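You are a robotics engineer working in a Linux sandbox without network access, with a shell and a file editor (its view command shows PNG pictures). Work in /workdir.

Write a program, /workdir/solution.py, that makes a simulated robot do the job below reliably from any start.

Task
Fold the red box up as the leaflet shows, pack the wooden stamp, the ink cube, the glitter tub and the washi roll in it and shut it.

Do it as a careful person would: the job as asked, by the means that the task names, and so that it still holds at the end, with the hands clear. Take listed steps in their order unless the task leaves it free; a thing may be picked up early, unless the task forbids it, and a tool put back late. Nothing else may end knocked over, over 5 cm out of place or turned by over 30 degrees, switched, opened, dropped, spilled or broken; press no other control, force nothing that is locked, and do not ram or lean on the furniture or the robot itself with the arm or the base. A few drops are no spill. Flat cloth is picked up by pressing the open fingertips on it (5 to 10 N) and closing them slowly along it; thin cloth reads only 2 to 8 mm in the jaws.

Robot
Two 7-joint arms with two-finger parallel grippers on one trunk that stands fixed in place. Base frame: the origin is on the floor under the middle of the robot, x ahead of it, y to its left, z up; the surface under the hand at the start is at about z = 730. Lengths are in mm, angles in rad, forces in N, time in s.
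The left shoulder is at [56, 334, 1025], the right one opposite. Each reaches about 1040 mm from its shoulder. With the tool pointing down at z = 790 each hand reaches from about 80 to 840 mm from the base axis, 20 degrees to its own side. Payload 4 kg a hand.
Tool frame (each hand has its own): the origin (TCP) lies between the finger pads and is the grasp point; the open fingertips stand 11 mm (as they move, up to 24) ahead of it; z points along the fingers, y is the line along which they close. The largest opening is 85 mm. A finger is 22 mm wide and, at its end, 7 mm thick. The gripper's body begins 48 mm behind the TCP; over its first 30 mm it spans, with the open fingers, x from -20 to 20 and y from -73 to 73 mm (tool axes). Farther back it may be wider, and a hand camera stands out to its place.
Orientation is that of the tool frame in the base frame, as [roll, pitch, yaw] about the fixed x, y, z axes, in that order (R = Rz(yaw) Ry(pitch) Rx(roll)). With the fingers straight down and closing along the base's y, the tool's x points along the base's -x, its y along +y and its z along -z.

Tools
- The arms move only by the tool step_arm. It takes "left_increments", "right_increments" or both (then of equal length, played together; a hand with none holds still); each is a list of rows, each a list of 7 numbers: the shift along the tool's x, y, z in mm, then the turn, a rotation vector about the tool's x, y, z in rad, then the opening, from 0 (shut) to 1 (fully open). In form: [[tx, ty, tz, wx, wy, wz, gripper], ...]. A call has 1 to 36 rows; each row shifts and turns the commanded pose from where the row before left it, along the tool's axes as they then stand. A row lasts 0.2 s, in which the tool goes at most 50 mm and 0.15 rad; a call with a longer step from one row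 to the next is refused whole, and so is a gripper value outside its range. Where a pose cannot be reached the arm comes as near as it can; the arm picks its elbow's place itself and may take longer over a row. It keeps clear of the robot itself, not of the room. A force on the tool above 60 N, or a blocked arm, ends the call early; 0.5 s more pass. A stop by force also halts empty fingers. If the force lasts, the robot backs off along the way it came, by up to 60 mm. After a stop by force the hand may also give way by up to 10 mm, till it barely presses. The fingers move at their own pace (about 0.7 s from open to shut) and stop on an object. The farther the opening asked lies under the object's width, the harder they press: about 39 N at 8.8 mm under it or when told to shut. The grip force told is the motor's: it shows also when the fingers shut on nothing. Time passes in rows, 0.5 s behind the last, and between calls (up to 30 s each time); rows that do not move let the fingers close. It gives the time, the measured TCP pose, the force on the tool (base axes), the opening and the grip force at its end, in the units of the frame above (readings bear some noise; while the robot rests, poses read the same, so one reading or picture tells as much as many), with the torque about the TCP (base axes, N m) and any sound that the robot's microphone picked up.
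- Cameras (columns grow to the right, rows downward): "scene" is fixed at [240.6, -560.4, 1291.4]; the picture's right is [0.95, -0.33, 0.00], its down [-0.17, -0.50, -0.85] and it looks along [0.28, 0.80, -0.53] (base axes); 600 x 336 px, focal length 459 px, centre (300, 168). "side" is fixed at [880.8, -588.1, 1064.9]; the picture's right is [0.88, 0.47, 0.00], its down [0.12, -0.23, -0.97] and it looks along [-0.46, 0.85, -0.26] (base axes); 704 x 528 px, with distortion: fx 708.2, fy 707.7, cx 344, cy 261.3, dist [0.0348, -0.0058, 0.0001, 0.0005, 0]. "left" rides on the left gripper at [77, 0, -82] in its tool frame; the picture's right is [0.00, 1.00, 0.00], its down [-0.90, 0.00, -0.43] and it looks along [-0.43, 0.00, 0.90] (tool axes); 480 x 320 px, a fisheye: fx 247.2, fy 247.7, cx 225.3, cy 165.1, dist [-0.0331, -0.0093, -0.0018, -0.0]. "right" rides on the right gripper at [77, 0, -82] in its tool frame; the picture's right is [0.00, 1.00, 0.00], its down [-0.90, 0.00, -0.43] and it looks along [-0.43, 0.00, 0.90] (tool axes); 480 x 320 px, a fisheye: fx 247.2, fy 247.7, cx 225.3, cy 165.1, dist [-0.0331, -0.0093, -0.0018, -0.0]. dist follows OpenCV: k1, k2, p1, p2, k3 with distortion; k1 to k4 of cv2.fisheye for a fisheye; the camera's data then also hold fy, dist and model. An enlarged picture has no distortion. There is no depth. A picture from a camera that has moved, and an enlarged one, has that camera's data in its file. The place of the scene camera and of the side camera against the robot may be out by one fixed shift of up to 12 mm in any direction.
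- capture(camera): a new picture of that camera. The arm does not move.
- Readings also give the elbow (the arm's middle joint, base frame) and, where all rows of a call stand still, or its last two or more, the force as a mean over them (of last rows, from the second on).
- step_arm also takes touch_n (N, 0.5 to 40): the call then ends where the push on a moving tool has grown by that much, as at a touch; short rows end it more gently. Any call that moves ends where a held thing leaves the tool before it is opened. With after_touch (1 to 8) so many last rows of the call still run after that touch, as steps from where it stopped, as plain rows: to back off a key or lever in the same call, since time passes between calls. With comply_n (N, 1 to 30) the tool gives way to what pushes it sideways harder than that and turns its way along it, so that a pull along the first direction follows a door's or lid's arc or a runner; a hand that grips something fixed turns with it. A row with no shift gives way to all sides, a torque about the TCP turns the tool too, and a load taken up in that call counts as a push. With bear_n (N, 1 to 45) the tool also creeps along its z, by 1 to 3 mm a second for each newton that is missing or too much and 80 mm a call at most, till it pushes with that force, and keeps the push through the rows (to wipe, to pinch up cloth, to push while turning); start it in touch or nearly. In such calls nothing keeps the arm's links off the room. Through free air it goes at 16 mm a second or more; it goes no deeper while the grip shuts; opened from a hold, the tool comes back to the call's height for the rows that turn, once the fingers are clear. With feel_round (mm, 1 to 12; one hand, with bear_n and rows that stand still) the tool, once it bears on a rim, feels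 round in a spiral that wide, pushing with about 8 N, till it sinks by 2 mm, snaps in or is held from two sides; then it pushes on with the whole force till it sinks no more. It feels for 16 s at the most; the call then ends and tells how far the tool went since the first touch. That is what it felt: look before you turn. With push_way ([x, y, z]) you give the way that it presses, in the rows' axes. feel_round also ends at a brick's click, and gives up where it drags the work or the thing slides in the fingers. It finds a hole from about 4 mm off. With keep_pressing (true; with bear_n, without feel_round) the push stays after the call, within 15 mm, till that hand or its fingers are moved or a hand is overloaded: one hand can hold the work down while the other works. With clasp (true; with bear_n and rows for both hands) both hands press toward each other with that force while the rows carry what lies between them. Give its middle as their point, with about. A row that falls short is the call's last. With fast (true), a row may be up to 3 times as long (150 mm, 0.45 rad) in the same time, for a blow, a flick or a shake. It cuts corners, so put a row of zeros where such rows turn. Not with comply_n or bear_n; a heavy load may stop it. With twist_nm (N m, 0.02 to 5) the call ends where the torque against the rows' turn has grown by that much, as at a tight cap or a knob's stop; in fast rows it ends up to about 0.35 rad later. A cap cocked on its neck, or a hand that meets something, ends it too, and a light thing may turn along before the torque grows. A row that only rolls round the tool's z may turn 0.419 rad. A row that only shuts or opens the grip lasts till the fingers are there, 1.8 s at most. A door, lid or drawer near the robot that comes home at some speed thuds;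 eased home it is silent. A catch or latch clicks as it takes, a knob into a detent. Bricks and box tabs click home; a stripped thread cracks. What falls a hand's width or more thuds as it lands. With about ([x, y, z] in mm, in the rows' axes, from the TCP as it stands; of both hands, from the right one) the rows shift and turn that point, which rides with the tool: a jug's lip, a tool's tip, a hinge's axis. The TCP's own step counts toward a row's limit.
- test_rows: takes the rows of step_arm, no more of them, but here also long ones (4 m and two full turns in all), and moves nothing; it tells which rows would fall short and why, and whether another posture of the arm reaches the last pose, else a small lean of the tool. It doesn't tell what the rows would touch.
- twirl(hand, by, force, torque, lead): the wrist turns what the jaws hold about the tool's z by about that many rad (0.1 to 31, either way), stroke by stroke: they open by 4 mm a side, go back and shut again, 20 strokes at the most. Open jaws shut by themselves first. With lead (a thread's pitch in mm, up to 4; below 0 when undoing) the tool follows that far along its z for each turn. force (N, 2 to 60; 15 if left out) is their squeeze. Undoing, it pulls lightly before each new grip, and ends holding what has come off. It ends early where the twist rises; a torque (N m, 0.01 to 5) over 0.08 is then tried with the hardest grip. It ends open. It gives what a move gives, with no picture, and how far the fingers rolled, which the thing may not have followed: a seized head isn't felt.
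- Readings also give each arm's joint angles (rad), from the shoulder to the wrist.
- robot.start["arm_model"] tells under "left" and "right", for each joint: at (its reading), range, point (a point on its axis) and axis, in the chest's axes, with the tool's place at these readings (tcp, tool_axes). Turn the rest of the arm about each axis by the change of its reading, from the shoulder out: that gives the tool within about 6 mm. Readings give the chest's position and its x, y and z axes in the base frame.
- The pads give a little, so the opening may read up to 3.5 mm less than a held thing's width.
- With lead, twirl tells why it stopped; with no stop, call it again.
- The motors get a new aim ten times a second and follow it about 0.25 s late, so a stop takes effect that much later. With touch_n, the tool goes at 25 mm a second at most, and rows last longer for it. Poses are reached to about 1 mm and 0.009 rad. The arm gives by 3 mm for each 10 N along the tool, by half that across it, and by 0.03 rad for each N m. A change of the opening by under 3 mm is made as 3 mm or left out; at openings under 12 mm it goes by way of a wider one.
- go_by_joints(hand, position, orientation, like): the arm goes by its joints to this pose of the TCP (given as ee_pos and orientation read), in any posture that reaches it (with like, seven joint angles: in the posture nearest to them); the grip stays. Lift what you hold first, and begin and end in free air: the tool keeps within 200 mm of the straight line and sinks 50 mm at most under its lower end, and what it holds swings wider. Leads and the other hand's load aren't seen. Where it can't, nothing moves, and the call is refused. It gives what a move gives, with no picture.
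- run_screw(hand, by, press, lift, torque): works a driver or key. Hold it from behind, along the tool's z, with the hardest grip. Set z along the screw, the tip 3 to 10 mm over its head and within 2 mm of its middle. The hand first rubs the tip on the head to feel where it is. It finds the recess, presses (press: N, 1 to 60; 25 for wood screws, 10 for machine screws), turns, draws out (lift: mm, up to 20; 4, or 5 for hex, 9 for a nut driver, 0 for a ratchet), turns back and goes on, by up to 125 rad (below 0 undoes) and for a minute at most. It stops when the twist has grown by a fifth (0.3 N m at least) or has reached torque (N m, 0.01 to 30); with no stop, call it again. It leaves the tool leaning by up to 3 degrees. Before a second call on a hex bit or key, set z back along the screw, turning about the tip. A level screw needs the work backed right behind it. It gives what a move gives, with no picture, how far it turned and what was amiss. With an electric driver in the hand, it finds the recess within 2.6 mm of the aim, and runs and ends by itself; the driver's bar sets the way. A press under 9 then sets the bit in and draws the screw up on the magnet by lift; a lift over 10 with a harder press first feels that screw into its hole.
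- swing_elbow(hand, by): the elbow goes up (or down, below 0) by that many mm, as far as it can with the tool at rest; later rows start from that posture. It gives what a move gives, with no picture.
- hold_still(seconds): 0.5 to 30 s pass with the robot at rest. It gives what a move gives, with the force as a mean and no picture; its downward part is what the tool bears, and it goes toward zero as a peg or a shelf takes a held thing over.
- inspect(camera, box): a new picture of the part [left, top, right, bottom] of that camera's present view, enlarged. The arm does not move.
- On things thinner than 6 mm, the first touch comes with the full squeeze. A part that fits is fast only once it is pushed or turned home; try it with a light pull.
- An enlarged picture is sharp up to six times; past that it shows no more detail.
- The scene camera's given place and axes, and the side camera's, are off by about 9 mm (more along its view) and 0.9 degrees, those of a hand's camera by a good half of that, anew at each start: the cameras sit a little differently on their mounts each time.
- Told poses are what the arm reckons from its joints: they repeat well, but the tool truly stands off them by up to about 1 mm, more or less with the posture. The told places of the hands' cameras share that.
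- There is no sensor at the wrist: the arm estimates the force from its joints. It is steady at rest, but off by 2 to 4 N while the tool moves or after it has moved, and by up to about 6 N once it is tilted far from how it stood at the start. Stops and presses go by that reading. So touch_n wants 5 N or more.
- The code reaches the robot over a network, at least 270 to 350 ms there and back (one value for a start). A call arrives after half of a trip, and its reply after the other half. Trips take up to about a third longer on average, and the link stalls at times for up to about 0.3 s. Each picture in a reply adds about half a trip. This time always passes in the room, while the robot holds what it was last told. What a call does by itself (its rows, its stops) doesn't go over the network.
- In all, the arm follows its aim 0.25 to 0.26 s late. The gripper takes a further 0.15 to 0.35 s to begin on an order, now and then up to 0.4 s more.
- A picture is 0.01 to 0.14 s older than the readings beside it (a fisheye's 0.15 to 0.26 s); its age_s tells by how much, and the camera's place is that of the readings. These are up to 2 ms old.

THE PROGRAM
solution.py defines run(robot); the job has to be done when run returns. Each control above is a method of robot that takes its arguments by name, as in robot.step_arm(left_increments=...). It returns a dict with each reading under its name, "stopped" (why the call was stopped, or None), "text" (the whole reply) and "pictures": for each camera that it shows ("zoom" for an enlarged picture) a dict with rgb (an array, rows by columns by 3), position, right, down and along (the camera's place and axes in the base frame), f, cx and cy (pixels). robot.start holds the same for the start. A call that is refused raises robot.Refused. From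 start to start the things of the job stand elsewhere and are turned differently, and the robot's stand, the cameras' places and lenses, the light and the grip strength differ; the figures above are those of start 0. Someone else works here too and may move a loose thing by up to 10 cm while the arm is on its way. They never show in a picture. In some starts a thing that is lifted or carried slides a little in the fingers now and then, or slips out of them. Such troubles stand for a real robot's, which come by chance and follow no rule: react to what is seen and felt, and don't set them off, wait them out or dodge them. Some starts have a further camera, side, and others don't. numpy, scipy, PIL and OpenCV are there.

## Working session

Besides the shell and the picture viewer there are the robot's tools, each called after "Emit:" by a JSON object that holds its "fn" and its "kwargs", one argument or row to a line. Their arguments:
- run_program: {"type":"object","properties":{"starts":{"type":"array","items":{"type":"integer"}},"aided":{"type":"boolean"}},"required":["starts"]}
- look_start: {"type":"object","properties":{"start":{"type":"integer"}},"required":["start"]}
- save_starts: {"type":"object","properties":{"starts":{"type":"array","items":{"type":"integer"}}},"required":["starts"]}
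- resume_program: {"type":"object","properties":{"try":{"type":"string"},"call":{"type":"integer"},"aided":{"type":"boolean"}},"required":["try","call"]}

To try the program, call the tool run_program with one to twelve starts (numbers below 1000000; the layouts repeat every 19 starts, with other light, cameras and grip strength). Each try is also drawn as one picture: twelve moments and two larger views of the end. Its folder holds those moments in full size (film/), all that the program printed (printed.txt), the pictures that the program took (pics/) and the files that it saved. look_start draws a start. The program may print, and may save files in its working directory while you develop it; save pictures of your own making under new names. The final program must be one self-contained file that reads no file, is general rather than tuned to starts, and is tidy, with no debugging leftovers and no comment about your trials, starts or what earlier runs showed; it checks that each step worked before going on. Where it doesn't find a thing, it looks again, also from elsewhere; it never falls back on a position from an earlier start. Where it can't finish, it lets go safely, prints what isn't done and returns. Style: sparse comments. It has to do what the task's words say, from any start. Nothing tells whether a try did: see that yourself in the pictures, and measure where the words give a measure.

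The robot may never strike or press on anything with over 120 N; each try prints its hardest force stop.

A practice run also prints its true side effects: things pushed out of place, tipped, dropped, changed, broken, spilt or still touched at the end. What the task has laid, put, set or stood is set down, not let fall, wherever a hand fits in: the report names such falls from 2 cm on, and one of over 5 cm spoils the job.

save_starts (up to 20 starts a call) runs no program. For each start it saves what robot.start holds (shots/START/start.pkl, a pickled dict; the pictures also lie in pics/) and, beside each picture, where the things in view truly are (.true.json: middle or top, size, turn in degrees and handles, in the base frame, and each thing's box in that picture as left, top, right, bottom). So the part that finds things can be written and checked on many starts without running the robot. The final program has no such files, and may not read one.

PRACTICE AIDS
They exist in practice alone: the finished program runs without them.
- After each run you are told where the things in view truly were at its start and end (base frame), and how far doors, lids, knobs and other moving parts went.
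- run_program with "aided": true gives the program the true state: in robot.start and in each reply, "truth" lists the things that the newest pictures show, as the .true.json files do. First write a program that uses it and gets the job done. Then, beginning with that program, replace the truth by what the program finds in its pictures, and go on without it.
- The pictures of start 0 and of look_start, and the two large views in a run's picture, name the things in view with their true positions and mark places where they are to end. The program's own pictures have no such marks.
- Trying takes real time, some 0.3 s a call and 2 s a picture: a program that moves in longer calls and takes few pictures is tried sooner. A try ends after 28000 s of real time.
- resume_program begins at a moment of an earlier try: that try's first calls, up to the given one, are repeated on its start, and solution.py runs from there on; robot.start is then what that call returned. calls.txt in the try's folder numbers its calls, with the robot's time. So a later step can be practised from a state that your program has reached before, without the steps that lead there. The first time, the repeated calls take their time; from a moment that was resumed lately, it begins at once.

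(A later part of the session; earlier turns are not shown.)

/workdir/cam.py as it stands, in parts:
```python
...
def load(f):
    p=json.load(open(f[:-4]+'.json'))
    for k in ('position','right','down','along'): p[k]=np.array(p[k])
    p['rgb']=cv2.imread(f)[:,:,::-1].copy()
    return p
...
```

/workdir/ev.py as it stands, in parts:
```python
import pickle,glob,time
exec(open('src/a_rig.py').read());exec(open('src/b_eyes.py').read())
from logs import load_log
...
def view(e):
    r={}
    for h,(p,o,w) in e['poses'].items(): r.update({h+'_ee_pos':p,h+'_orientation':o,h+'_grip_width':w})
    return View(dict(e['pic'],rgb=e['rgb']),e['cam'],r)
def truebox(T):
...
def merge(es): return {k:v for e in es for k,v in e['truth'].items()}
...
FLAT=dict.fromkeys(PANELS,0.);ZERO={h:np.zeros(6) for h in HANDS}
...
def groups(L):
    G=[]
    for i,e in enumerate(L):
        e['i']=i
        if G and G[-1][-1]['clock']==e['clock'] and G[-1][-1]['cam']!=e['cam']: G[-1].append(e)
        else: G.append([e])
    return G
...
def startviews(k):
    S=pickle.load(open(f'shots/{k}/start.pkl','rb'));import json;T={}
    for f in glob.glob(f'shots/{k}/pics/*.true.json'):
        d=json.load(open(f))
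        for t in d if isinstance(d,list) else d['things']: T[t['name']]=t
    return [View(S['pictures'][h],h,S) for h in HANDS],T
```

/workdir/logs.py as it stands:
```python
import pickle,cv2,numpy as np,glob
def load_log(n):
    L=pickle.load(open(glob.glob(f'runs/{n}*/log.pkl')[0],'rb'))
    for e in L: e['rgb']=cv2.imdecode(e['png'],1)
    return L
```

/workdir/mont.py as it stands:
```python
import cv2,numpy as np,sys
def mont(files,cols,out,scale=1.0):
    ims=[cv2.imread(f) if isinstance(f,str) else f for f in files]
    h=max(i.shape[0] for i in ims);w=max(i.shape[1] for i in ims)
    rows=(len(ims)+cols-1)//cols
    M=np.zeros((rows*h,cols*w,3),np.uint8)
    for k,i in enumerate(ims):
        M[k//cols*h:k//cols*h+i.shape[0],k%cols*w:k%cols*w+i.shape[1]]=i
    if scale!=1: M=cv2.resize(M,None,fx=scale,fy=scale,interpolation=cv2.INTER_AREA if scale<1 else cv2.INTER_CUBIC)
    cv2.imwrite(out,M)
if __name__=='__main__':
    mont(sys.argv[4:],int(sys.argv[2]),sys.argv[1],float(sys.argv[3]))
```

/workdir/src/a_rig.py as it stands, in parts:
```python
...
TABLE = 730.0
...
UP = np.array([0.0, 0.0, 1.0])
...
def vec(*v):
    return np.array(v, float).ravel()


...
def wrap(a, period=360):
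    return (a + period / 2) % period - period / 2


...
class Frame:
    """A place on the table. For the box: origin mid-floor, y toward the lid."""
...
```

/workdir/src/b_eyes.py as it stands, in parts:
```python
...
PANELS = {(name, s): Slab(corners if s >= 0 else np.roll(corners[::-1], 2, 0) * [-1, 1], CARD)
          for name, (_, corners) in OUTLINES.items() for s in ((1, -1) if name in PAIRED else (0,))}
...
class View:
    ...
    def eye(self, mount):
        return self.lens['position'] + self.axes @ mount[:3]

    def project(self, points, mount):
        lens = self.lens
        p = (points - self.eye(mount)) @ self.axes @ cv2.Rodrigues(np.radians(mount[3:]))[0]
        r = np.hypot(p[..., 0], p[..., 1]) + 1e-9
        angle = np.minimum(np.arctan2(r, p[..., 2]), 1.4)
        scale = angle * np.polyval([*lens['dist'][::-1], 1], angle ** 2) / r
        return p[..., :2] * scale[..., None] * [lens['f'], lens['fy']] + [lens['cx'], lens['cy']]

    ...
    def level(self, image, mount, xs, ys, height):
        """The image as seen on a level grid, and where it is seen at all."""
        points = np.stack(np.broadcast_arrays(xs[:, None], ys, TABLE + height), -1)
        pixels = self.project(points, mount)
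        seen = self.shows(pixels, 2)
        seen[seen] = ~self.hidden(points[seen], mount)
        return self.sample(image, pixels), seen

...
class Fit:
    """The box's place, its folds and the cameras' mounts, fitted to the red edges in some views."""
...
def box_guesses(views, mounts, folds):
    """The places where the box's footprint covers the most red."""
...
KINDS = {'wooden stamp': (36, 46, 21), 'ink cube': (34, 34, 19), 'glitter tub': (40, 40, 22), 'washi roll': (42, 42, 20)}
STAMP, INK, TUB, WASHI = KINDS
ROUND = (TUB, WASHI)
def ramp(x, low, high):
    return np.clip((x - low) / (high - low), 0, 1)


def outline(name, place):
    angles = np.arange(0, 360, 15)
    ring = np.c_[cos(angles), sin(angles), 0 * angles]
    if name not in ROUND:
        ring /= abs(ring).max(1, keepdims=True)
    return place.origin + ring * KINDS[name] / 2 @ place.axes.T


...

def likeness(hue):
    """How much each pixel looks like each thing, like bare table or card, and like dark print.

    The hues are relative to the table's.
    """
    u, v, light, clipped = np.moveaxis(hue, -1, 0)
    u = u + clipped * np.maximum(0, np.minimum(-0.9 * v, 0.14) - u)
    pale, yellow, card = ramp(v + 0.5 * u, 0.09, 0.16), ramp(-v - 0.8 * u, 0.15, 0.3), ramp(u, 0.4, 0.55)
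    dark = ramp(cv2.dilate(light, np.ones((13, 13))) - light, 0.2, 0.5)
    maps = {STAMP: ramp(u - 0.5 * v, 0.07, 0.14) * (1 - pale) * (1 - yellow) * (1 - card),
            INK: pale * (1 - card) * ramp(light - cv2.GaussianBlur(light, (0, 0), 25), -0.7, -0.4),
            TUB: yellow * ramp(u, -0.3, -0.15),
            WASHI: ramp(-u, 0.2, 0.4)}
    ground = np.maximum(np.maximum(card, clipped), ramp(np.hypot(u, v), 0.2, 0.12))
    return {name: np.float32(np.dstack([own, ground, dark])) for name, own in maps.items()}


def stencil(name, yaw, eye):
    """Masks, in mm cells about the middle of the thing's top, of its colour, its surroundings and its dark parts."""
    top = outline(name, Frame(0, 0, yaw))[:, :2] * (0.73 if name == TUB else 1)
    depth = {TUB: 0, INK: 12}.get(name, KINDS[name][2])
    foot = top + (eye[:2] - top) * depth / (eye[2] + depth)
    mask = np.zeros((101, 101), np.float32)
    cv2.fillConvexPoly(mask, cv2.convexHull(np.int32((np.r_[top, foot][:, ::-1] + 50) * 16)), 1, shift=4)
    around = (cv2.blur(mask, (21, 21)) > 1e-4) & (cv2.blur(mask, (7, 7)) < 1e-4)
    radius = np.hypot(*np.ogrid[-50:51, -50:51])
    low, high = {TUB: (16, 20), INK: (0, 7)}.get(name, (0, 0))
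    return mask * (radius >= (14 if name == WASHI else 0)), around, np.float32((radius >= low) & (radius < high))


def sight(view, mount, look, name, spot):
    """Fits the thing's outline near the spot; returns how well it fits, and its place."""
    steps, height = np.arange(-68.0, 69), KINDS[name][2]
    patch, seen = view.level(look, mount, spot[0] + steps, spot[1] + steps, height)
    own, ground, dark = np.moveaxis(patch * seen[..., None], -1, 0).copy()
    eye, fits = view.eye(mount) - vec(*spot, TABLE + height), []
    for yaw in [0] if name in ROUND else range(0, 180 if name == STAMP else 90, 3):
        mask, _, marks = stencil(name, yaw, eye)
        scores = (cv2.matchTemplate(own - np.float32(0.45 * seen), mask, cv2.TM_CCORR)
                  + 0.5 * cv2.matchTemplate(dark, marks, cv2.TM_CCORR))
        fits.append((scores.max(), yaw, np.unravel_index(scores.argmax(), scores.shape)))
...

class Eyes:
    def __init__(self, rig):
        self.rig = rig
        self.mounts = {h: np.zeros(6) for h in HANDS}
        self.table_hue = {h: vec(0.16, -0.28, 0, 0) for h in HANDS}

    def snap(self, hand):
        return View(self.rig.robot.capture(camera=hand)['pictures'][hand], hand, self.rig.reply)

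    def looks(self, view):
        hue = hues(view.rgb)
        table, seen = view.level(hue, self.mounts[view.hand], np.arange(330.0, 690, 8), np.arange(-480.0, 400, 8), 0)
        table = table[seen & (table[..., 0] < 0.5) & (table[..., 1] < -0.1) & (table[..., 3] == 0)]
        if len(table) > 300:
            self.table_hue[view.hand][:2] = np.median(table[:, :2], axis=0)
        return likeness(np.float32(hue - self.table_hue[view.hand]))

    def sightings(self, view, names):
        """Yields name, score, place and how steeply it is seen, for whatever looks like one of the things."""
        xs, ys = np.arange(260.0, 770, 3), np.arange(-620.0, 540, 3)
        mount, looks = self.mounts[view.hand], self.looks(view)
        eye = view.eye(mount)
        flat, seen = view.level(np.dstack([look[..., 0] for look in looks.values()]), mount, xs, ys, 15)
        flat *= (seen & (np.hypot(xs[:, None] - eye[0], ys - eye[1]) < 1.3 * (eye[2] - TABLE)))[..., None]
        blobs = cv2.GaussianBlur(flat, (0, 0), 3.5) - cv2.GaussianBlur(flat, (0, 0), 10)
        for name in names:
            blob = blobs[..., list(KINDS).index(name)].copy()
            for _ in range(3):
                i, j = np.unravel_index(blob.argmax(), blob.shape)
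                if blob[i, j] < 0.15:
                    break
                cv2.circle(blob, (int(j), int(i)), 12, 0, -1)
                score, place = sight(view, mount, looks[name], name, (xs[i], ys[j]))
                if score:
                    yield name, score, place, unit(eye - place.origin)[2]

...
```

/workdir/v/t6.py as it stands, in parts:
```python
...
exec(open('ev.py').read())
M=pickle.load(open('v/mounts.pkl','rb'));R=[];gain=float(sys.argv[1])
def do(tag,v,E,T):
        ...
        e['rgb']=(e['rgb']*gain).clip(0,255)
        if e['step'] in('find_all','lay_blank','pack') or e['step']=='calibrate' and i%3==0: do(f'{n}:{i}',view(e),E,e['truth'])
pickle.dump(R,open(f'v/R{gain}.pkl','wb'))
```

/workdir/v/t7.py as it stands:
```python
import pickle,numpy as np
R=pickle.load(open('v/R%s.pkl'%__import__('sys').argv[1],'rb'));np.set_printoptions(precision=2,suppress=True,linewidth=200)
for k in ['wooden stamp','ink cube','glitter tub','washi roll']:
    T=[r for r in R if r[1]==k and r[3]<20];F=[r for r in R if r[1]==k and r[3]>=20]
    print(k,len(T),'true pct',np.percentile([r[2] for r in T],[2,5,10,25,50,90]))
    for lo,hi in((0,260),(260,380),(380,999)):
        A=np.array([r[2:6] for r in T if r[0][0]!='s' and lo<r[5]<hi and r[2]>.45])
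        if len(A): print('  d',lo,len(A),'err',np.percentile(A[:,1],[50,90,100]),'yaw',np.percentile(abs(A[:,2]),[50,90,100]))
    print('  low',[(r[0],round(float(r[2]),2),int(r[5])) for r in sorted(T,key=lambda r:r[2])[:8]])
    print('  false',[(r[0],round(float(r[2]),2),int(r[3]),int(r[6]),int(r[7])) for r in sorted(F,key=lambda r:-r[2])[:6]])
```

```bash
cd /workdir && cat mock.py; cat exp/p1.py; ls runs/046_start9 | head -20; ls shots/0 shots/0/pics
```

```text
import pickle,sys,copy
import numpy as np
from scipy.spatial.transform import Rotation as Rot
from lib import Arm,reach,A
def parts(w):
    # boxes in tool frame about the TCP: (x0,x1,yhalf,d0,d1) d measured back from the closed tip
    k=w/2;t=23.6-reach(w)
    return [(-11,11,13+k,t,45+t),(-20,20,33+k*.9,45+t,60+t),(-20,20,48+k*.55,60+t,75+t),(-20,20,62+k*.25,75,105),(-56,-36,15,110,165),(60,102,15,100,145),(36,80,12,130,150),(38,80,47,165,205)]
NAMES=['finger','link1','link2','link3','block','cam','bracket','module','body','wrist','forearm','upper']
def pts(w):
    P=[];N=[]
    for i,(a,b,y,d0,d1) in enumerate(parts(w)):
        G=np.stack(np.meshgrid(np.linspace(a,b,4),np.linspace(-y,y,7),23.6-np.linspace(d0,d1,4)),-1).reshape(-1,3);P.append(G);N+=[i]*len(G)
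    for i,(r,d0,d1) in enumerate(((38,79,165),(42,165,333))):
        th=np.linspace(0,2*np.pi,16,endpoint=False)
        for d in np.linspace(d0,d1,6): P.append(np.c_[r*np.cos(th),r*np.sin(th),0*th+23.6-d]);N+=[8+i]*16
    return np.concatenate(P),A(N)
def seg(X,a,b):
    t=np.clip((X-a)@(b-a)/((b-a)@(b-a)),0,1);return np.linalg.norm(X-a-t[:,None]*(b-a),axis=1)
def sdf(X,p,R,P,w):
    L=(X-p)@R;D=[]
    for a,b,y,d0,d1 in parts(w):
        q=abs(L-[(a+b)/2,0,23.6-(d0+d1)/2])-[(b-a)/2,y,(d1-d0)/2];D.append(np.linalg.norm(np.maximum(q,0),axis=1)+np.minimum(q.max(1),0))
    for r,d0,d1 in ((38,79,165),(42,165,333)):
        q=np.c_[np.hypot(L[:,0],L[:,1])-r,abs(L[:,2]-23.6+(d0+d1)/2)-(d1-d0)/2];D.append(np.linalg.norm(np.maximum(q,0),axis=1)+np.minimum(q.max(1),0))
    D.append(seg(X,P[5],P[3])-46);D.append(seg(X,P[3],P[1])-50)
    return A(D)
class Mock:
    class Refused(Exception): pass
    mock=True
    def __init__(s,k=2):
        s.start=pickle.load(open(f'shots/{k}/start.pkl','rb'));s.arm={h:Arm(s.start,h) for h in ('left','right')}
        s.q={h:A(s.start[h+'_joint angles']) for h in s.arm};s.w={h:85. for h in s.arm};s.t=0;s.cmd={h:s.arm[h].fk(s.q[h])[:2] for h in s.arm};s.reset();s.start.update(s.reply())
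    def reset(s): s.st=dict(hand=(999,),arm=999,ymax=-999,ymin=999,xmax=0,lim=9,q6=9,q4=9,err=0,zlow=999)
    def report(s,tag):
        t=s.st;print(f"  [{tag}] hand {t['hand']} arms {t['arm']:.0f} y {t['ymin']:.0f}..{t['ymax']:.0f} xmax {t['xmax']:.0f} zlow {t['zlow']:.0f} lim {t['lim']:.2f} |q6| {t['q6']:.2f} q4 {t['q4']:.2f} err {t['err']:.1f}",*[(np.round(s.q[h],2).tolist(),np.round(s.arm[h].fk(s.q[h])[2][3]).astype(int).tolist()) for h in s.arm]);s.reset()
    def check(s):
        F={h:s.arm[h].fk(s.q[h]) for h in s.arm};t=s.st
        for h,o in (('left','right'),('right','left')):
            X,N=pts(s.w[h]);X=X@F[h][1].T+F[h][0];D=sdf(X,*F[o][:3],s.w[o]);i,j=np.unravel_index(D.argmin(),D.shape)
            if D[i,j]<t['hand'][0]: t['hand']=(int(D[i,j]),h[0]+NAMES[N[j]],o[0]+NAMES[i])
            P=F[h][2];Y=np.r_[np.linspace(P[5],P[3],12),np.linspace(P[3],P[1],12)];Q=F[o][2]
            t['arm']=min(t['arm'],seg(Y,Q[5],Q[3]).min()-92,seg(Y,Q[3],Q[1]).min()-96)
            t['ymax']=max(t['ymax'],X[:,1].max(),P[3][1]+55,P[5][1]+50);t['ymin']=min(t['ymin'],X[:,1].min(),P[3][1]-55,P[5][1]-50);t['xmax']=max(t['xmax'],X[:,0].max())
            t['zlow']=min(t['zlow'],X[N>0,2].min()-730)
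            t['lim']=min(t['lim'],(s.arm[h].lim[:,1]-s.q[h]).min(),(s.q[h]-s.arm[h].lim[:,0]).min());t['q6']=min(t['q6'],abs(s.q[h][5]));t['q4']=min(t['q4'],s.q[h][3])
    def reply(s):
        r=dict(clock=s.t,text='',stopped=None)
        for h in s.arm:
            p,R,P,_=s.arm[h].fk(s.q[h]);r.update({h+'_ee_pos':p,h+'_orientation':Rot.from_matrix(R).as_euler('xyz'),h+'_contact_force':np.zeros(3),h+'_grip_width':s.w[h],h+'_joint angles':s.q[h],h+'_elbow':P[3],h+'_grip_force':0})
        return r
    def step_arm(s,**kw):
        rows={h:kw[h+'_increments'] for h in s.arm if h+'_increments' in kw}
        for i in range(len(next(iter(rows.values())))):
            for h,v in rows.items():
                p,R=s.cmd[h];r=A(v[i]);p=p+R@r[:3];R=R@Rot.from_rotvec(r[3:6]).as_matrix();s.cmd[h]=p,R;s.w[h]=r[6]*85
                assert np.linalg.norm(r[:3])<=50 and np.linalg.norm(r[3:6])<=.15
                a=s.arm[h];p0,R0=a.fk(s.q[h])[:2];rv=Rot.from_matrix(R0.T@R).as_rotvec()
                if np.linalg.norm(p-p0)+np.linalg.norm(rv)>1e-3:
                    for t in (.33,.66,1): s.q[h]=a.step(s.q[h],p0+(p-p0)*t,R0@Rot.from_rotvec(rv*t).as_matrix(),n=2)
                s.st['err']=max(s.st['err'],np.linalg.norm(a.fk(s.q[h])[0]-p))
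            s.check();s.t+=.2
        s.t+=.9;return s.reply()
    def go_by_joints(s,hand,position,orientation,like):
        R=Rot.from_euler('xyz',orientation).as_matrix();a=s.arm[hand];q=a.follow(A(like,float),A(position),R)
        for _ in range(60):
            n=np.linalg.svd(a.fk(q)[3])[2][-1];q=a.step(q+n*(n@(A(like)-q))*.5,A(position),R,n=2)
        q0=s.q[hand]
        for t in np.linspace(0,1,12): s.q[hand]=q0+(q-q0)*t;s.check()
        s.cmd[hand]=A(position),R;s.t+=5;return s.reply()
    def hold_still(s,seconds): s.t+=seconds;return s.reply()

def run(robot):
    j=Job(robot);rig=j.rig;j.tell=lambda T:0;hand='right'
    T={t['name']:t for h in HANDS for t in robot.capture(camera=h)['truth']}
    j.box=truebox(T);print(j.box.x,j.box.y,j.box.yaw,[(n,t['centre'],t.get('pivot')) for n,t in T.items() if n in('red box lid','red box lid flap','red box back wall')])
    def st(tag):
        T={t['name']:t for t in robot.capture(camera='left')['truth']}
        tip,R,_=rig.pose(hand,0);f=T.get('red box lid flap',{})
        print(tag,'tip',j.box.local(tip),'e',rig.give(hand)@j.box.axes,'rot',np.degrees((R*rig.goal[hand][1].inv()).as_rotvec())@j.box.axes,'F',vec(rig.reply[hand+'_contact_force'])@j.box.axes,'w',rig.width(hand),'flap',f.get('now'),'lid',T.get('red box lid',{}).get('now'))
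    turn=j.box.tool(AWAY);half,wide=7.5,11;length=38
    for squeeze,low in ((8,1),(8,3)):
        rim, way = j.box.at(0,291, 0), j.box.way(0,1, 0);along=j.box.way(-1,0,0)
        def pose(point, a=0):
            under = np.interp(a, [3, 11], [0, 2.4])
            roll = np.arcsin(under / wide) * np.interp(a, [40, 65], [1, 0])
            yaw = np.radians(np.interp(a, [11, 15, 40, 65], [7, -4, -4, 0]))
            lean = np.radians(np.interp(a, [15, 27, 40, 65], [0, 10, 10, 0]))
            tilt = (Rot.from_rotvec(np.cross(way, along) * yaw) * Rot.from_rotvec(np.cross(UP, way) * lean)
                    * Rot.from_rotvec(np.cross(along, UP) * roll))
            return point + tilt.apply(way * half - UP * under), tilt * turn, 0
        start = rim + way * 10
        rig.move({hand: [pose(start + UP * 60), pose(start + UP * 5)]});st('above')
        rig.move({hand: [pose(start - UP*low)]}, step=5);st('down')
        depth=squeeze+1
        rig.move({hand: [pose(rim - UP*low - way * depth)]}, step=5);st('in')
        for _ in range(3):
            missing = squeeze - rig.give(hand) @ way
            if missing < 0.7: break
            depth += max(2, missing * 1.4)
            rig.move({hand: [pose(rim - UP*low - way * depth)]}, step=4);st('in')
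        hinge = rim + way * (rig.give(hand) @ way - depth - 1 - length);radius = length - squeeze
        for a in [2, 4, 6, 8, 10, 11.5, 13, 15, 18, 21, 24]:
            rig.move({hand: [pose(hinge + way * radius * cos(a)+ UP * (radius * sin(a) + np.interp(a, [0, 15, 90], [-low, 1, 2])), a)]});st(a)
        rig.by(hand, way * 20 + UP * 5);rig.by(hand, UP * 60);st('off')
calls.txt
film
film.png
log.pkl
pics
printed.txt
solution.py
shots/0:
pics
start.pkl

shots/0/pics:
000_left.json
000_left.png
000_left.true.json
000_right.json
000_right.png
000_right.true.json
000_scene.json
000_scene.png
000_scene.true.json
000_side.json
000_side.png
000_side.true.json
```

```bash
cd /workdir && export PYTHONPATH=.:$PYTHONPATH && cat > v/t8.py <<'EOF'
import sys
exec(open('ev.py').read())
M=pickle.load(open('v/mounts.pkl','rb'));ims=[];C={}
for a in sys.argv[1:]:
    E=Eyes(None)
    if a[0]=='s':
        V,T=startviews(int(a[1:-1]));v=V[a[-1]=='r']
    else:
        n,i,*g=a.split(':');g=float(g[0]) if g else 1;L=C.setdefault(n,None) or load_log(n);C[n]=L;e=L[int(i)];E.mounts=M.get(n,E.mounts)
        G=lambda e:view(dict(e,rgb=(e['rgb']*g).clip(0,255)))
        v=G(e)
        for e2 in L[max(0,int(i)-12):int(i)]:
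            if e2['cam']==v.hand: E.looks(G(e2))
    lk=E.looks(v);m=E.mounts[v.hand]
    im=np.uint8((np.dstack([l[...,0] for l in lk.values()])@np.array([[0,120,255],[255,120,120],[0,255,255],[0,200,0]])+lk[INK][...,1:2]*40).clip(0,255));src=np.uint8(v.rgb)[:,:,::-1].copy()
    for n_,sc,pl,d in E.sightings(v,KINDS):
        if sc>.25:
            p=v.project(pl.origin+UP*20,m).astype(int);cv2.circle(src,tuple(p),2,(255,0,0),-1);cv2.putText(src,'%s%.2f'%(n_[:2],sc),tuple(p+[8,12]),0,.35,(255,0,255))
    cv2.putText(src,a,(2,12),0,.45,(0,255,0));ims+=[src,im];print(a,E.table_hue[v.hand]*100)
mont(ims,4,'v/m.png',.85)
EOF
python v/t8.py 046_start9:25 046_start9:27 046_start9:45 046_start9:3:1.45 046_start9:4:1.45 046_start18:12:1.45 046_start18:77:1.45 s15r
```

```text
046_start9:25 [ 20.6 -30.7   0.    0. ]
046_start9:27 [ 20.8 -31.7   0.    0. ]
046_start9:45 [ 20.8 -31.5   0.    0. ]
046_start9:3:1.45 [ 21.5 -33.    0.    0. ]
046_start9:4:1.45 [ 21.5 -33.    0.    0. ]
046_start18:12:1.45 [ 17.1 -29.2   0.    0. ]
046_start18:77:1.45 [ 15.5 -28.5   0.    0. ]
s15r [ 10.7 -22.5   0.    0. ]
```

View /workdir/v/m.png

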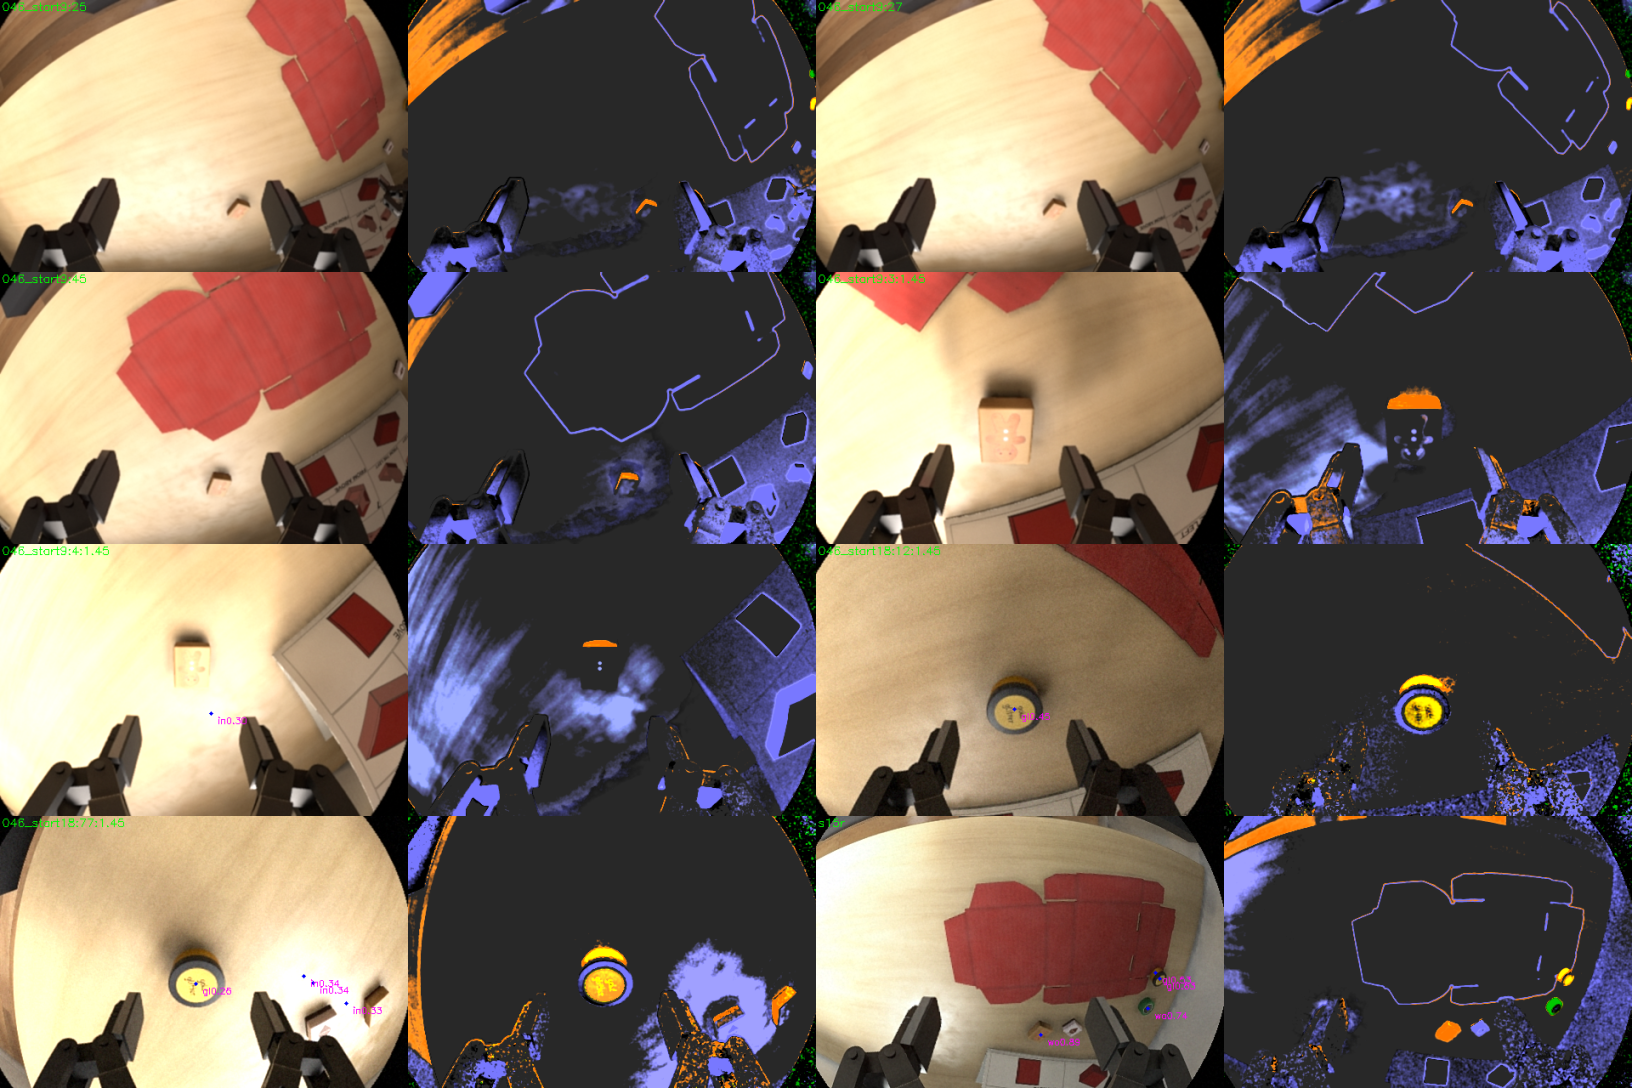

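```bash
cd /workdir && export PYTHONPATH=.:$PYTHONPATH && cat > v/t10.py <<'EOF'
import sys
exec(open('ev.py').read())
M=pickle.load(open('v/mounts.pkl','rb'));ims=[];C={}
for a in sys.argv[2:]:
    E=Eyes(None);name=[k for k in KINDS if k.startswith(sys.argv[1])][0]
    n,i,*g=a.split(':');g=float(g[0]) if g else 1;L=C.setdefault(n,None) or load_log(n);C[n]=L;e=L[int(i)];E.mounts=M.get(n,E.mounts)
    G=lambda e:view(dict(e,rgb=(e['rgb']*g).clip(0,255)))
    v=G(e)
    for e2 in L[max(0,int(i)-12):int(i)]:
        if e2['cam']==v.hand: E.looks(G(e2))
    lk=E.looks(v)[name];m=E.mounts[v.hand];c=e['truth'][name]['centre'];s=np.arange(-50.,51)
    rgb=v.level(v.rgb,m,c[0]+s,c[1]+s,KINDS[name][2])[0];P=v.level(lk,m,c[0]+s,c[1]+s,KINDS[name][2])[0]
    S=stencil(name,e['truth'][name]['yaw'],v.eye(m)-vec(*c[:2],730+KINDS[name][2]))
    ims+=[np.uint8(rgb)[...,::-1]]+[np.uint8(np.dstack([P[...,k]]*3)*255) for k in range(3)]+[np.uint8(np.dstack(S[:3])*255)]
    print(a,sight(v,m,lk,name,c[:2])[0],rgb[50,58],rgb[50,68],rgb[50,90])
mont(ims,10,'v/m.png',1.5)
EOF
python v/t10.py gl 046_start18:12:1.45 046_start18:12 046_start18:77:1.45 046_start18:77 046_start18:13:1.45 046_start18:76:1.45
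```

```text
046_start18:12:1.45 0.4459698 [185.6 153.2  85.6] [45.5 46.  42.3] [137.1 116.6  85.9]
046_start18:12 0.425509 [128.  105.7  59.1] [31.4 31.7 29.2] [94.6 80.4 59.2]
046_start18:77:1.45 0.2582314 [255.  254.1 131.1] [85.7 80.  78.5] [231.3 200.5 157.7]
046_start18:77 0.8006792 [208.7 175.6  90.4] [59.1 55.2 54.1] [159.5 138.3 108.8]
046_start18:13:1.45 0.23683998 [255. 255. 149.] [94.  91.6 89.7] [252.1 215.2 166.3]
046_start18:76:1.45 0.37904105 [255.  255.  132.8] [88.5 81.3 82. ] [246.2 212.1 159.5]
```

View /workdir/v/m.png

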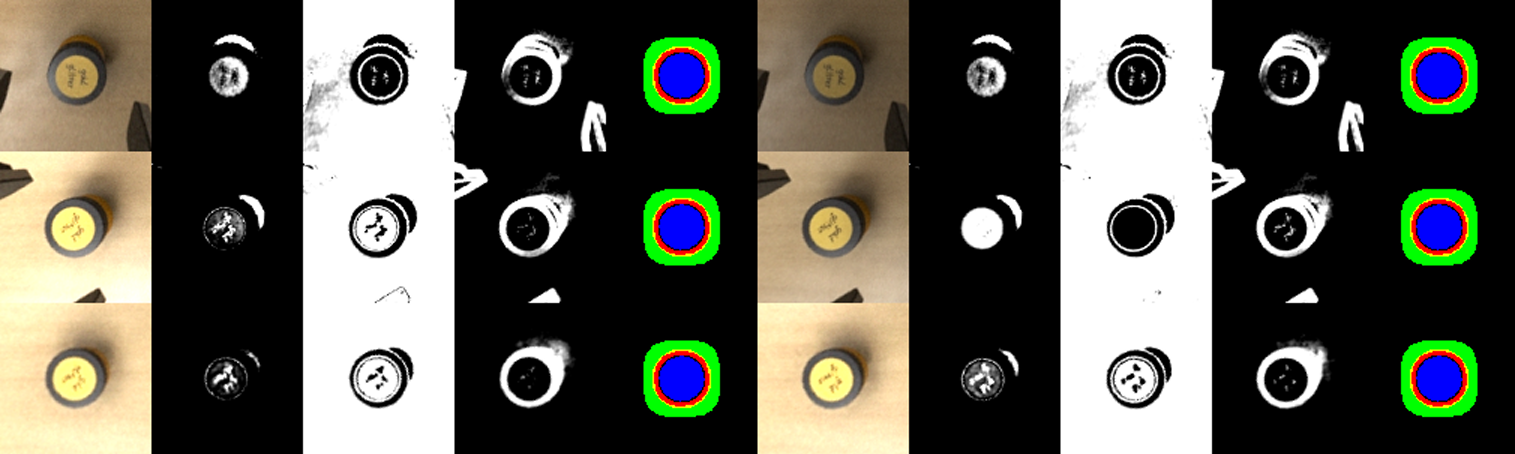

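```bash
cd /workdir && export PYTHONPATH=.:$PYTHONPATH && python - <<'EOF'
s=open('src/b_eyes.py').read()
a=s.index('def likeness(hue):');b=s.index('class Eyes:')
new='''def likeness(hue):
    """How much each pixel looks like each thing, like bare table or card, and like that thing's mark.

    The hues are relative to the table's. The marks are dark print; for the stamp, a top lost in glare.
    """
    u, v, light, clipped = np.moveaxis(hue, -1, 0)
    yellow = ramp(-v - 0.8 * u, 0.13, 0.25)
    u = u + clipped * np.maximum(0, np.minimum(-0.9 * v, 0.14) - u)
    pale, card = ramp(v + 0.5 * u, 0.09, 0.16), ramp(u, 0.4, 0.55)
    dark = ramp(cv2.dilate(light, np.ones((13, 13))) - light, 0.2, 0.5)
    wood = ramp(u - 0.5 * v, 0.07, 0.14) * (1 - pale) * (1 - card) * ramp(v + 0.8 * u, -0.3, -0.15)
    maps = {STAMP: (wood, clipped * (1 - wood)),
            INK: (pale * (1 - card) * ramp(light - cv2.GaussianBlur(light, (0, 0), 25), -0.7, -0.4), dark),
            TUB: (yellow * ramp(u, -0.3, -0.15), dark),
            WASHI: (ramp(-u, 0.2, 0.4), dark)}
    ground = np.maximum(np.maximum(card, clipped), ramp(np.hypot(u, v), 0.2, 0.12))
    return {name: np.float32(np.dstack([own, ground, mark])) for name, (own, mark) in maps.items()}


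def stencil(name, yaw, eye):
    """Masks, in mm cells about the middle of the thing's top, of its colour, its surroundings and its marks."""
    def fill(points):
        hull = cv2.convexHull(np.int32((points[:, ::-1] + 50) * 16))
        return cv2.fillConvexPoly(np.zeros((101, 101), np.float32), hull, 1, shift=4)
    top = outline(name, Frame(0, 0, yaw))[:, :2] * (0.73 if name == TUB else 1)
    depth = {TUB: 0, INK: 12}.get(name, KINDS[name][2])
    mask = fill(np.r_[top, top + (eye[:2] - top) * depth / (eye[2] + depth)])
    around = (cv2.blur(mask, (21, 21)) > 1e-4) & (cv2.blur(mask, (7, 7)) < 1e-4)
    radius = np.hypot(*np.ogrid[-50:51, -50:51])
    low, high = {TUB: (16, 20), INK: (0, 7)}.get(name, (0, 0))
    marks = fill(top) if name == STAMP else np.float32((radius >= low) & (radius < high))
    return mask * (radius >= (14 if name == WASHI else 0)), around, marks


def sight(view, mount, look, name, spot):
    """Fits the thing's outline near the spot; returns how well it fits, and its place."""
    reach, height = 32 if name == STAMP else 18, KINDS[name][2]
    steps = np.arange(-50.0 - reach, 51 + reach)
    patch, seen = view.level(look, mount, spot[0] + steps, spot[1] + steps, height)
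    own, ground, marked = np.moveaxis(patch * seen[..., None], -1, 0).copy()
    eye, fits = view.eye(mount) - vec(*spot, TABLE + height), []
    for yaw in [0] if name in ROUND else range(0, 180 if name == STAMP else 90, 3):
        mask, _, marks = stencil(name, yaw, eye)
        scores = (cv2.matchTemplate(own - np.float32(0.45 * seen), mask, cv2.TM_CCORR)
                  + 0.5 * cv2.matchTemplate(marked, marks, cv2.TM_CCORR))
        fits.append((scores.max(), yaw, np.unravel_index(scores.argmax(), scores.shape)))
    _, yaw, (i, j) = max(fits)
    mask, around, marks = stencil(name, yaw, eye)
    own, ground, marked, seen = (layer[i:i + 101, j:j + 101] for layer in (own, ground, marked, seen))
    around &= seen
    if around.sum() < 300:
        return 0, None
    score = own[mask > 0].mean()
    if name == STAMP:
        score += (marked * marks).sum() / mask.sum() * own[mask > marks].sum() / ((mask > marks).sum() + 60)
    elif marks.any():
        score *= 0.6 + 0.6 * marked[marks > 0].mean()
    score *= (1 - own[around].mean()) * (0.5 + 0.5 * ground[around].mean())
    return score, Frame(spot[0] + i - reach, spot[1] + j - reach, yaw)


'''
open('src/b_eyes.py','w').write(s[:a]+new+s[b:])
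EOF
(python v/t6.py 1 && python v/t7.py 1.0) > v/o1.txt & (python v/t6.py 1.45 && python v/t7.py 1.45) > v/o2.txt; wait; cat v/o1.txt v/o2.txt
```

```text
wooden stamp 196 true pct [0.   0.3  0.39 0.54 0.75 0.9 ]
  d 0 64 err [2.24 3.61 6.4 ] yaw [ 2.  3. 20.]
  d 260 37 err [2.24 4.12 9.22] yaw [ 3.  10.4 20. ]
  d 380 33 err [ 2.    4.47 10.82] yaw [ 5.  13.8 86. ]
  low [('s8l', 0.0, 527), ('046_start9:29', 0.0, 489), ('046_start9:33', 0.0, 489), ('046_start9:35', 0.0, 489), ('046_start18:15', 0.0, 474), ('046_start18:17', 0.0, 474), ('044_start11:15', 0.22, 352), ('046_start18:27', 0.27, 387)]
  false [('s9l', 0.54, 363, 780, 215), ('044_start11:68', 0.47, 152, 556, 57), ('044_start11:68', 0.47, 153, 559, 57), ('046_start17:35', 0.4, 377, 287, -3), ('s3r', 0.4, 532, 254, -331), ('046_start17:35', 0.4, 378, 286, -3)]
ink cube 178 true pct [0.49 0.63 0.72 0.87 0.98 1.13]
  d 0 69 err [1.41 3.03 4.24] yaw [1. 3. 5.]
  d 260 38 err [1.71 2.88 3.61] yaw [2. 6. 9.]
  d 380 43 err [3.   5.31 7.07] yaw [ 3.  9. 12.]
  low [('044_start11:6', 0.4, 237), ('s6l', 0.43, 636), ('046_start17:30', 0.44, 361), ('s13r', 0.46, 463), ('046_start15:2', 0.52, 310), ('046_start17:28', 0.55, 284), ('s14l', 0.57, 637), ('046_start18:13', 0.59, 301)]
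  false [('s2l', 0.68, 22, 672, -9), ('046_start15:1', 0.39, 437, 688, -274), ('s8l', 0.37, 182, 587, 22), ('046_start6:82', 0.37, 479, 734, 300), ('044_start0:78', 0.36, 72, 546, 23), ('046_start15:6', 0.35, 769, 412, -577)]
glitter tub 112 true pct [0.46 0.62 0.74 0.87 0.92 1.03]
  d 0 33 err [1.   2.19 5.  ] yaw [0. 0. 0.]
  d 260 16 err [1.41 3.   4.12] yaw [0. 0. 0.]
  d 380 36 err [2.24 3.08 4.47] yaw [0. 0. 0.]
  low [('046_start18:0', 0.35, 440), ('046_start18:8', 0.41, 256), ('046_start14:13', 0.45, 364), ('s3r', 0.48, 619), ('046_start17:98', 0.58, 322), ('046_start18:12', 0.58, 165), ('s0r', 0.64, 641), ('s1r', 0.65, 569)]
  false [('s8l', 0.59, 34, 676, 36), ('046_start15:15', 0.57, 27, 628, 249), ('046_start9:21', 0.54, 31, 566, 254), ('s18l', 0.29, 24, 613, 37), ('046_start18:76', 0.28, 209, 589, -337), ('s3l', 0.22, 236, 647, 43)]
washi roll 170 true pct [0.47 0.5  0.55 0.68 0.77 0.84]
  d 0 69 err [1.41 3.   5.  ] yaw [0. 0. 0.]
  d 260 32 err [1.71 3.92 5.39] yaw [0. 0. 0.]
  d 380 38 err [1.   3.16 5.1 ] yaw [0. 0. 0.]
  low [('s3l', 0.45, 554), ('046_start14:82', 0.46, 259), ('046_start17:38', 0.47, 371), ('044_start11:69', 0.47, 147), ('046_start18:15', 0.48, 506), ('046_start15:2', 0.48, 253), ('046_start14:30', 0.48, 325), ('s12l', 0.5, 549)]
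  false [('044_start0:65', 0.28, 20, 394, -472)]
wooden stamp 63 true pct [0.35 0.43 0.44 0.52 0.61 0.79]
  d 0 21 err [2.   4.12 5.39] yaw [ 2.  5. 11.]
  d 260 18 err [1.21 2.65 4.12] yaw [ 3.5 11.9 14. ]
  d 380 16 err [4.47 5.83 6.4 ] yaw [17. 87. 87.]
  low [('046_start18:85', 0.0, 156), ('046_start14:25', 0.32, 501), ('044_start0:64', 0.42, 298), ('046_start9:13', 0.43, 234), ('046_start14:79', 0.43, 162), ('046_start14:27', 0.43, 503), ('046_start14:78', 0.44, 248), ('046_start14:33', 0.44, 414)]
  false [('046_start18:77', 0.4, 230, 413, -442), ('046_start18:82', 0.4, 416, 452, 40), ('046_start18:15', 0.39, 226, 412, -430), ('046_start18:17', 0.38, 226, 411, -429), ('046_start18:13', 0.38, 230, 408, -431), ('046_start18:83', 0.37, 413, 455, 38)]
ink cube 45 true pct [0.46 0.62 0.84 0.92 0.99 1.07]
  d 0 23 err [1.41 3.48 4.24] yaw [2. 3. 3.]
  d 260 14 err [1.41 2.77 3.61] yaw [1.5 3.  4. ]
  d 380 7 err [2.24 3.96 5.66] yaw [1. 3. 3.]
  low [('046_start18:15', 0.38, 449), ('046_start18:17', 0.47, 448), ('046_start18:27', 0.61, 382), ('044_start0:10', 0.66, 353), ('046_start18:7', 0.84, 237), ('044_start0:15', 0.85, 355), ('044_start0:69', 0.86, 177), ('046_start18:81', 0.87, 166)]
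  false [('044_start0:64', 0.38, 82, 560, -345), ('046_start18:77', 0.34, 87, 464, -369), ('046_start18:77', 0.34, 74, 478, -369), ('046_start18:77', 0.33, 37, 539, -364), ('046_start14:9', 0.33, 606, 330, -460), ('046_start14:1', 0.32, 259, 452, -363)]
glitter tub 19 true pct [0.42 0.44 0.57 0.77 0.88 0.99]
  d 0 7 err [1.   2.09 2.24] yaw [0. 0. 0.]
  d 260 3 err [2.   2.19 2.24] yaw [0. 0. 0.]
  d 380 7 err [2.   2.47 2.83] yaw [0. 0. 0.]
  low [('046_start18:8', 0.41, 256), ('046_start14:13', 0.44, 364), ('046_start18:12', 0.6, 165), ('046_start9:1', 0.73, 568), ('046_start14:1', 0.76, 583), ('046_start18:15', 0.78, 389), ('046_start18:77', 0.81, 165), ('046_start18:17', 0.86, 389)]
  false [('046_start9:21', 0.55, 31, 566, 254), ('046_start18:76', 0.3, 209, 589, -337), ('046_start18:6', 0.19, 25, 617, 5), ('046_start9:13', 0.18, 592, 651, -301), ('046_start18:81', 0.09, 276, 595, -346)]
washi roll 39 true pct [0.59 0.63 0.68 0.74 0.79 0.83]
  d 0 21 err [1.41 3.16 5.  ] yaw [0. 0. 0.]
  d 260 8 err [1.41 4.5  5.39] yaw [0. 0. 0.]
  d 380 10 err [2.24 3.36 5.1 ] yaw [0. 0. 0.]
  low [('044_start0:6', 0.53, 157), ('046_start18:15', 0.62, 506), ('046_start18:17', 0.63, 506), ('044_start0:3', 0.65, 252), ('044_start0:21', 0.68, 390), ('044_start0:1', 0.7, 436), ('044_start0:5', 0.71, 211), ('046_start14:1', 0.72, 507)]
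  false [('044_start0:65', 0.28, 20, 394, -472)]
```

```bash
cd /workdir && export PYTHONPATH=.:$PYTHONPATH && sed -i 's/xs, ys = np.arange(260.0, 770, 3)/xs, ys = np.arange(260.0, 745, 3)/' src/b_eyes.py && cat > v/t11.py <<'EOF'
import sys
exec(open('ev.py').read())
def rep(tag,V,mounts,tb,folds=FLAT,**k):
    t=time.time();G=box_guesses(V,mounts,folds);t1=time.time()-t
    F=sorted([Fit(V,g,folds,mounts,{p:4 for p in PANELS if folds[p]},**k) for g in G],key=lambda f:-f.merit);f=F[0];g=G[-1]
    print(tag,'guess',vec(*(g.origin-tb.origin)[:2],wrap(g.yaw-tb.yaw)),'fit',vec(*(f.box.origin-tb.origin)[:2],wrap(f.box.yaw-tb.yaw)),['%.2f/%d'%(f.support,len(f.found)) for f in F],'%.1f %.1fs'%(t1,time.time()-t))
for k in range(19):
    V,T=startviews(k);rep(f's{k}',V,ZERO,truebox(T),reaches=(14,10,6,4,3,3),calibrating=True)
M=pickle.load(open('v/mounts.pkl','rb'))
for n in ['046_start9','046_start17','046_start15']:
    L=load_log(n)
    for g in [g for g in groups(L) if g[0]['step']=='lay_blank' and len(g)==2][1::3]:
        rep(f"{n}:{g[0]['i']}",[view(e) for e in g],M[n],truebox(merge(g)))
EOF
python v/t11.py
```

```text
s0 guess [ 3.9 -2.9 -1.3] fit [ 2.8  2.  -0. ] ['0.91/500', '0.32/174', '0.13/57'] 0.3 0.9s
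s1 guess [-1.   0.7 -2.5] fit [-1.5  3.7 -0.4] ['0.97/381', '0.35/137'] 0.3 0.7s
s2 guess [ 2.4 -1.9 -1.1] fit [-1.5 -2.4  0.1] ['0.95/485', '0.32/158', '0.14/50'] 0.3 1.0s
s3 guess [ 2.6 -0.2 -1.8] fit [1.6 0.4 0.1] ['0.96/408', '0.31/134', '0.13/40'] 0.4 1.2s
s4 guess [-1.4  1.9 -0.6] fit [1.8 2.2 0.1] ['0.95/409', '0.31/137'] 0.4 0.8s
s5 guess [-2.6 -3.1 -0.4] fit [-0.7  2.5  0.4] ['0.94/379', '0.30/116'] 0.3 0.8s
s6 guess [-11.8  -6.4   1. ] fit [ 0.4 -7.4 -0.1] ['0.93/213', '0.38/83'] 0.3 0.8s
s7 guess [-10.1  -3.6  -0. ] fit [-6.  -0.7  0.2] ['0.97/339', '0.34/132', '0.09/26'] 0.3 1.0s
s8 guess [-2.  -2.4 -2. ] fit [-1.3 -3.2 -0. ] ['0.90/374', '0.30/127', '0.12/35'] 0.3 1.0s
s9 guess [0.1 3.2 2. ] fit [-1.2 -0.1 -0.4] ['0.97/314', '0.39/126', '0.09/25'] 0.4 1.1s
s10 guess [ 0.8 -5.  -2.1] fit [ 1.5 -1.9  0.3] ['0.96/471', '0.34/169'] 0.4 0.9s
s11 guess [-2.  -1.1  1. ] fit [ 0.8 -0.9 -0.2] ['0.97/386', '0.29/126'] 0.4 0.9s
s12 guess [0.1 2.8 1.4] fit [3.4 1.7 0.1] ['0.96/526', '0.32/180', '0.20/72'] 0.4 1.1s
s13 guess [ 3.7  5.1 -1.8] fit [ 3.3  0.6 -0.2] ['0.97/429', '0.29/125', '0.19/83'] 0.3 1.1s
s14 guess [4.8 8.3 1. ] fit [ 1.7  1.9 -0.2] ['0.96/423', '0.38/164'] 0.4 0.8s
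s15 guess [ 0.2 -4.2 -0.1] fit [-0.3 -2.4 -0. ] ['0.92/484', '0.29/151', '0.14/53'] 0.4 1.1s
s16 guess [ 6.  -0.8  0.3] fit [ 6.4  1.2 -0.3] ['0.97/383', '0.33/87', '0.33/140'] 0.3 1.1s
s17 guess [-0.7 -0.2 -2. ] fit [ 1.3  2.3 -0.3] ['0.88/184', '0.43/86'] 0.3 0.8s
s18 guess [-5.  -1.   0.5] fit [-1.3  1.2  0.2] ['0.96/357', '0.41/141'] 0.4 0.9s
046_start9:10 guess [-5.  -2.6 -1. ] fit [ 0.3 -0.6 -0.2] ['0.95/205', '0.32/72'] 0.3 0.6s
046_start9:16 guess [-4.8 -2.9  0.4] fit [ 0.6 -0.7  0.1] ['0.94/214', '0.32/78'] 0.3 0.5s
046_start9:22 guess [0.1 1.  1.2] fit [-0.1 -0.5 -0.3] ['0.96/339', '0.26/97'] 0.3 0.6s
046_start9:28 guess [-2.3 -1.9  1.4] fit [1.3 0.9 0.2] ['0.96/301', '0.24/73'] 0.3 0.5s
046_start9:34 guess [-0.9  1.9  0.6] fit [ 0.1 -1.7 -0.1] ['0.90/346', '0.27/105'] 0.3 0.6s
046_start17:10 guess [-0.7  2.3  1.7] fit [-1.  -0.9  0.2] ['0.95/204', '0.20/43'] 0.3 0.6s
046_start17:16 guess [-5.1 -0.1  0.3] fit [ 0.1 -0.5  0.1] ['0.94/217', '0.34/81'] 0.3 0.6s
046_start17:22 guess [-3.3 -3.2 -1.3] fit [-0.8 -0.3 -0.2] ['0.95/344', '0.28/107'] 0.3 0.6s
046_start17:28 guess [0.2 0.9 1.1] fit [ 0.  -0.1 -0.2] ['0.97/304', '0.31/96'] 0.3 0.6s
046_start17:34 guess [ 0.9 -2.  -0.7] fit [-0.5 -0.7 -0.1] ['0.94/373', '0.29/111'] 0.3 0.6s
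046_start17:40 guess [-2.5 -2.3  0.7] fit [-1.  -0.9 -0.1] ['0.95/226', '0.31/64', '0.25/62'] 0.3 0.7s
046_start15:7 guess [-1.3 -0.2  1.7] fit [ 0.7 -0.7 -0.2] ['0.87/347', '0.26/101'] 0.3 0.6s
```

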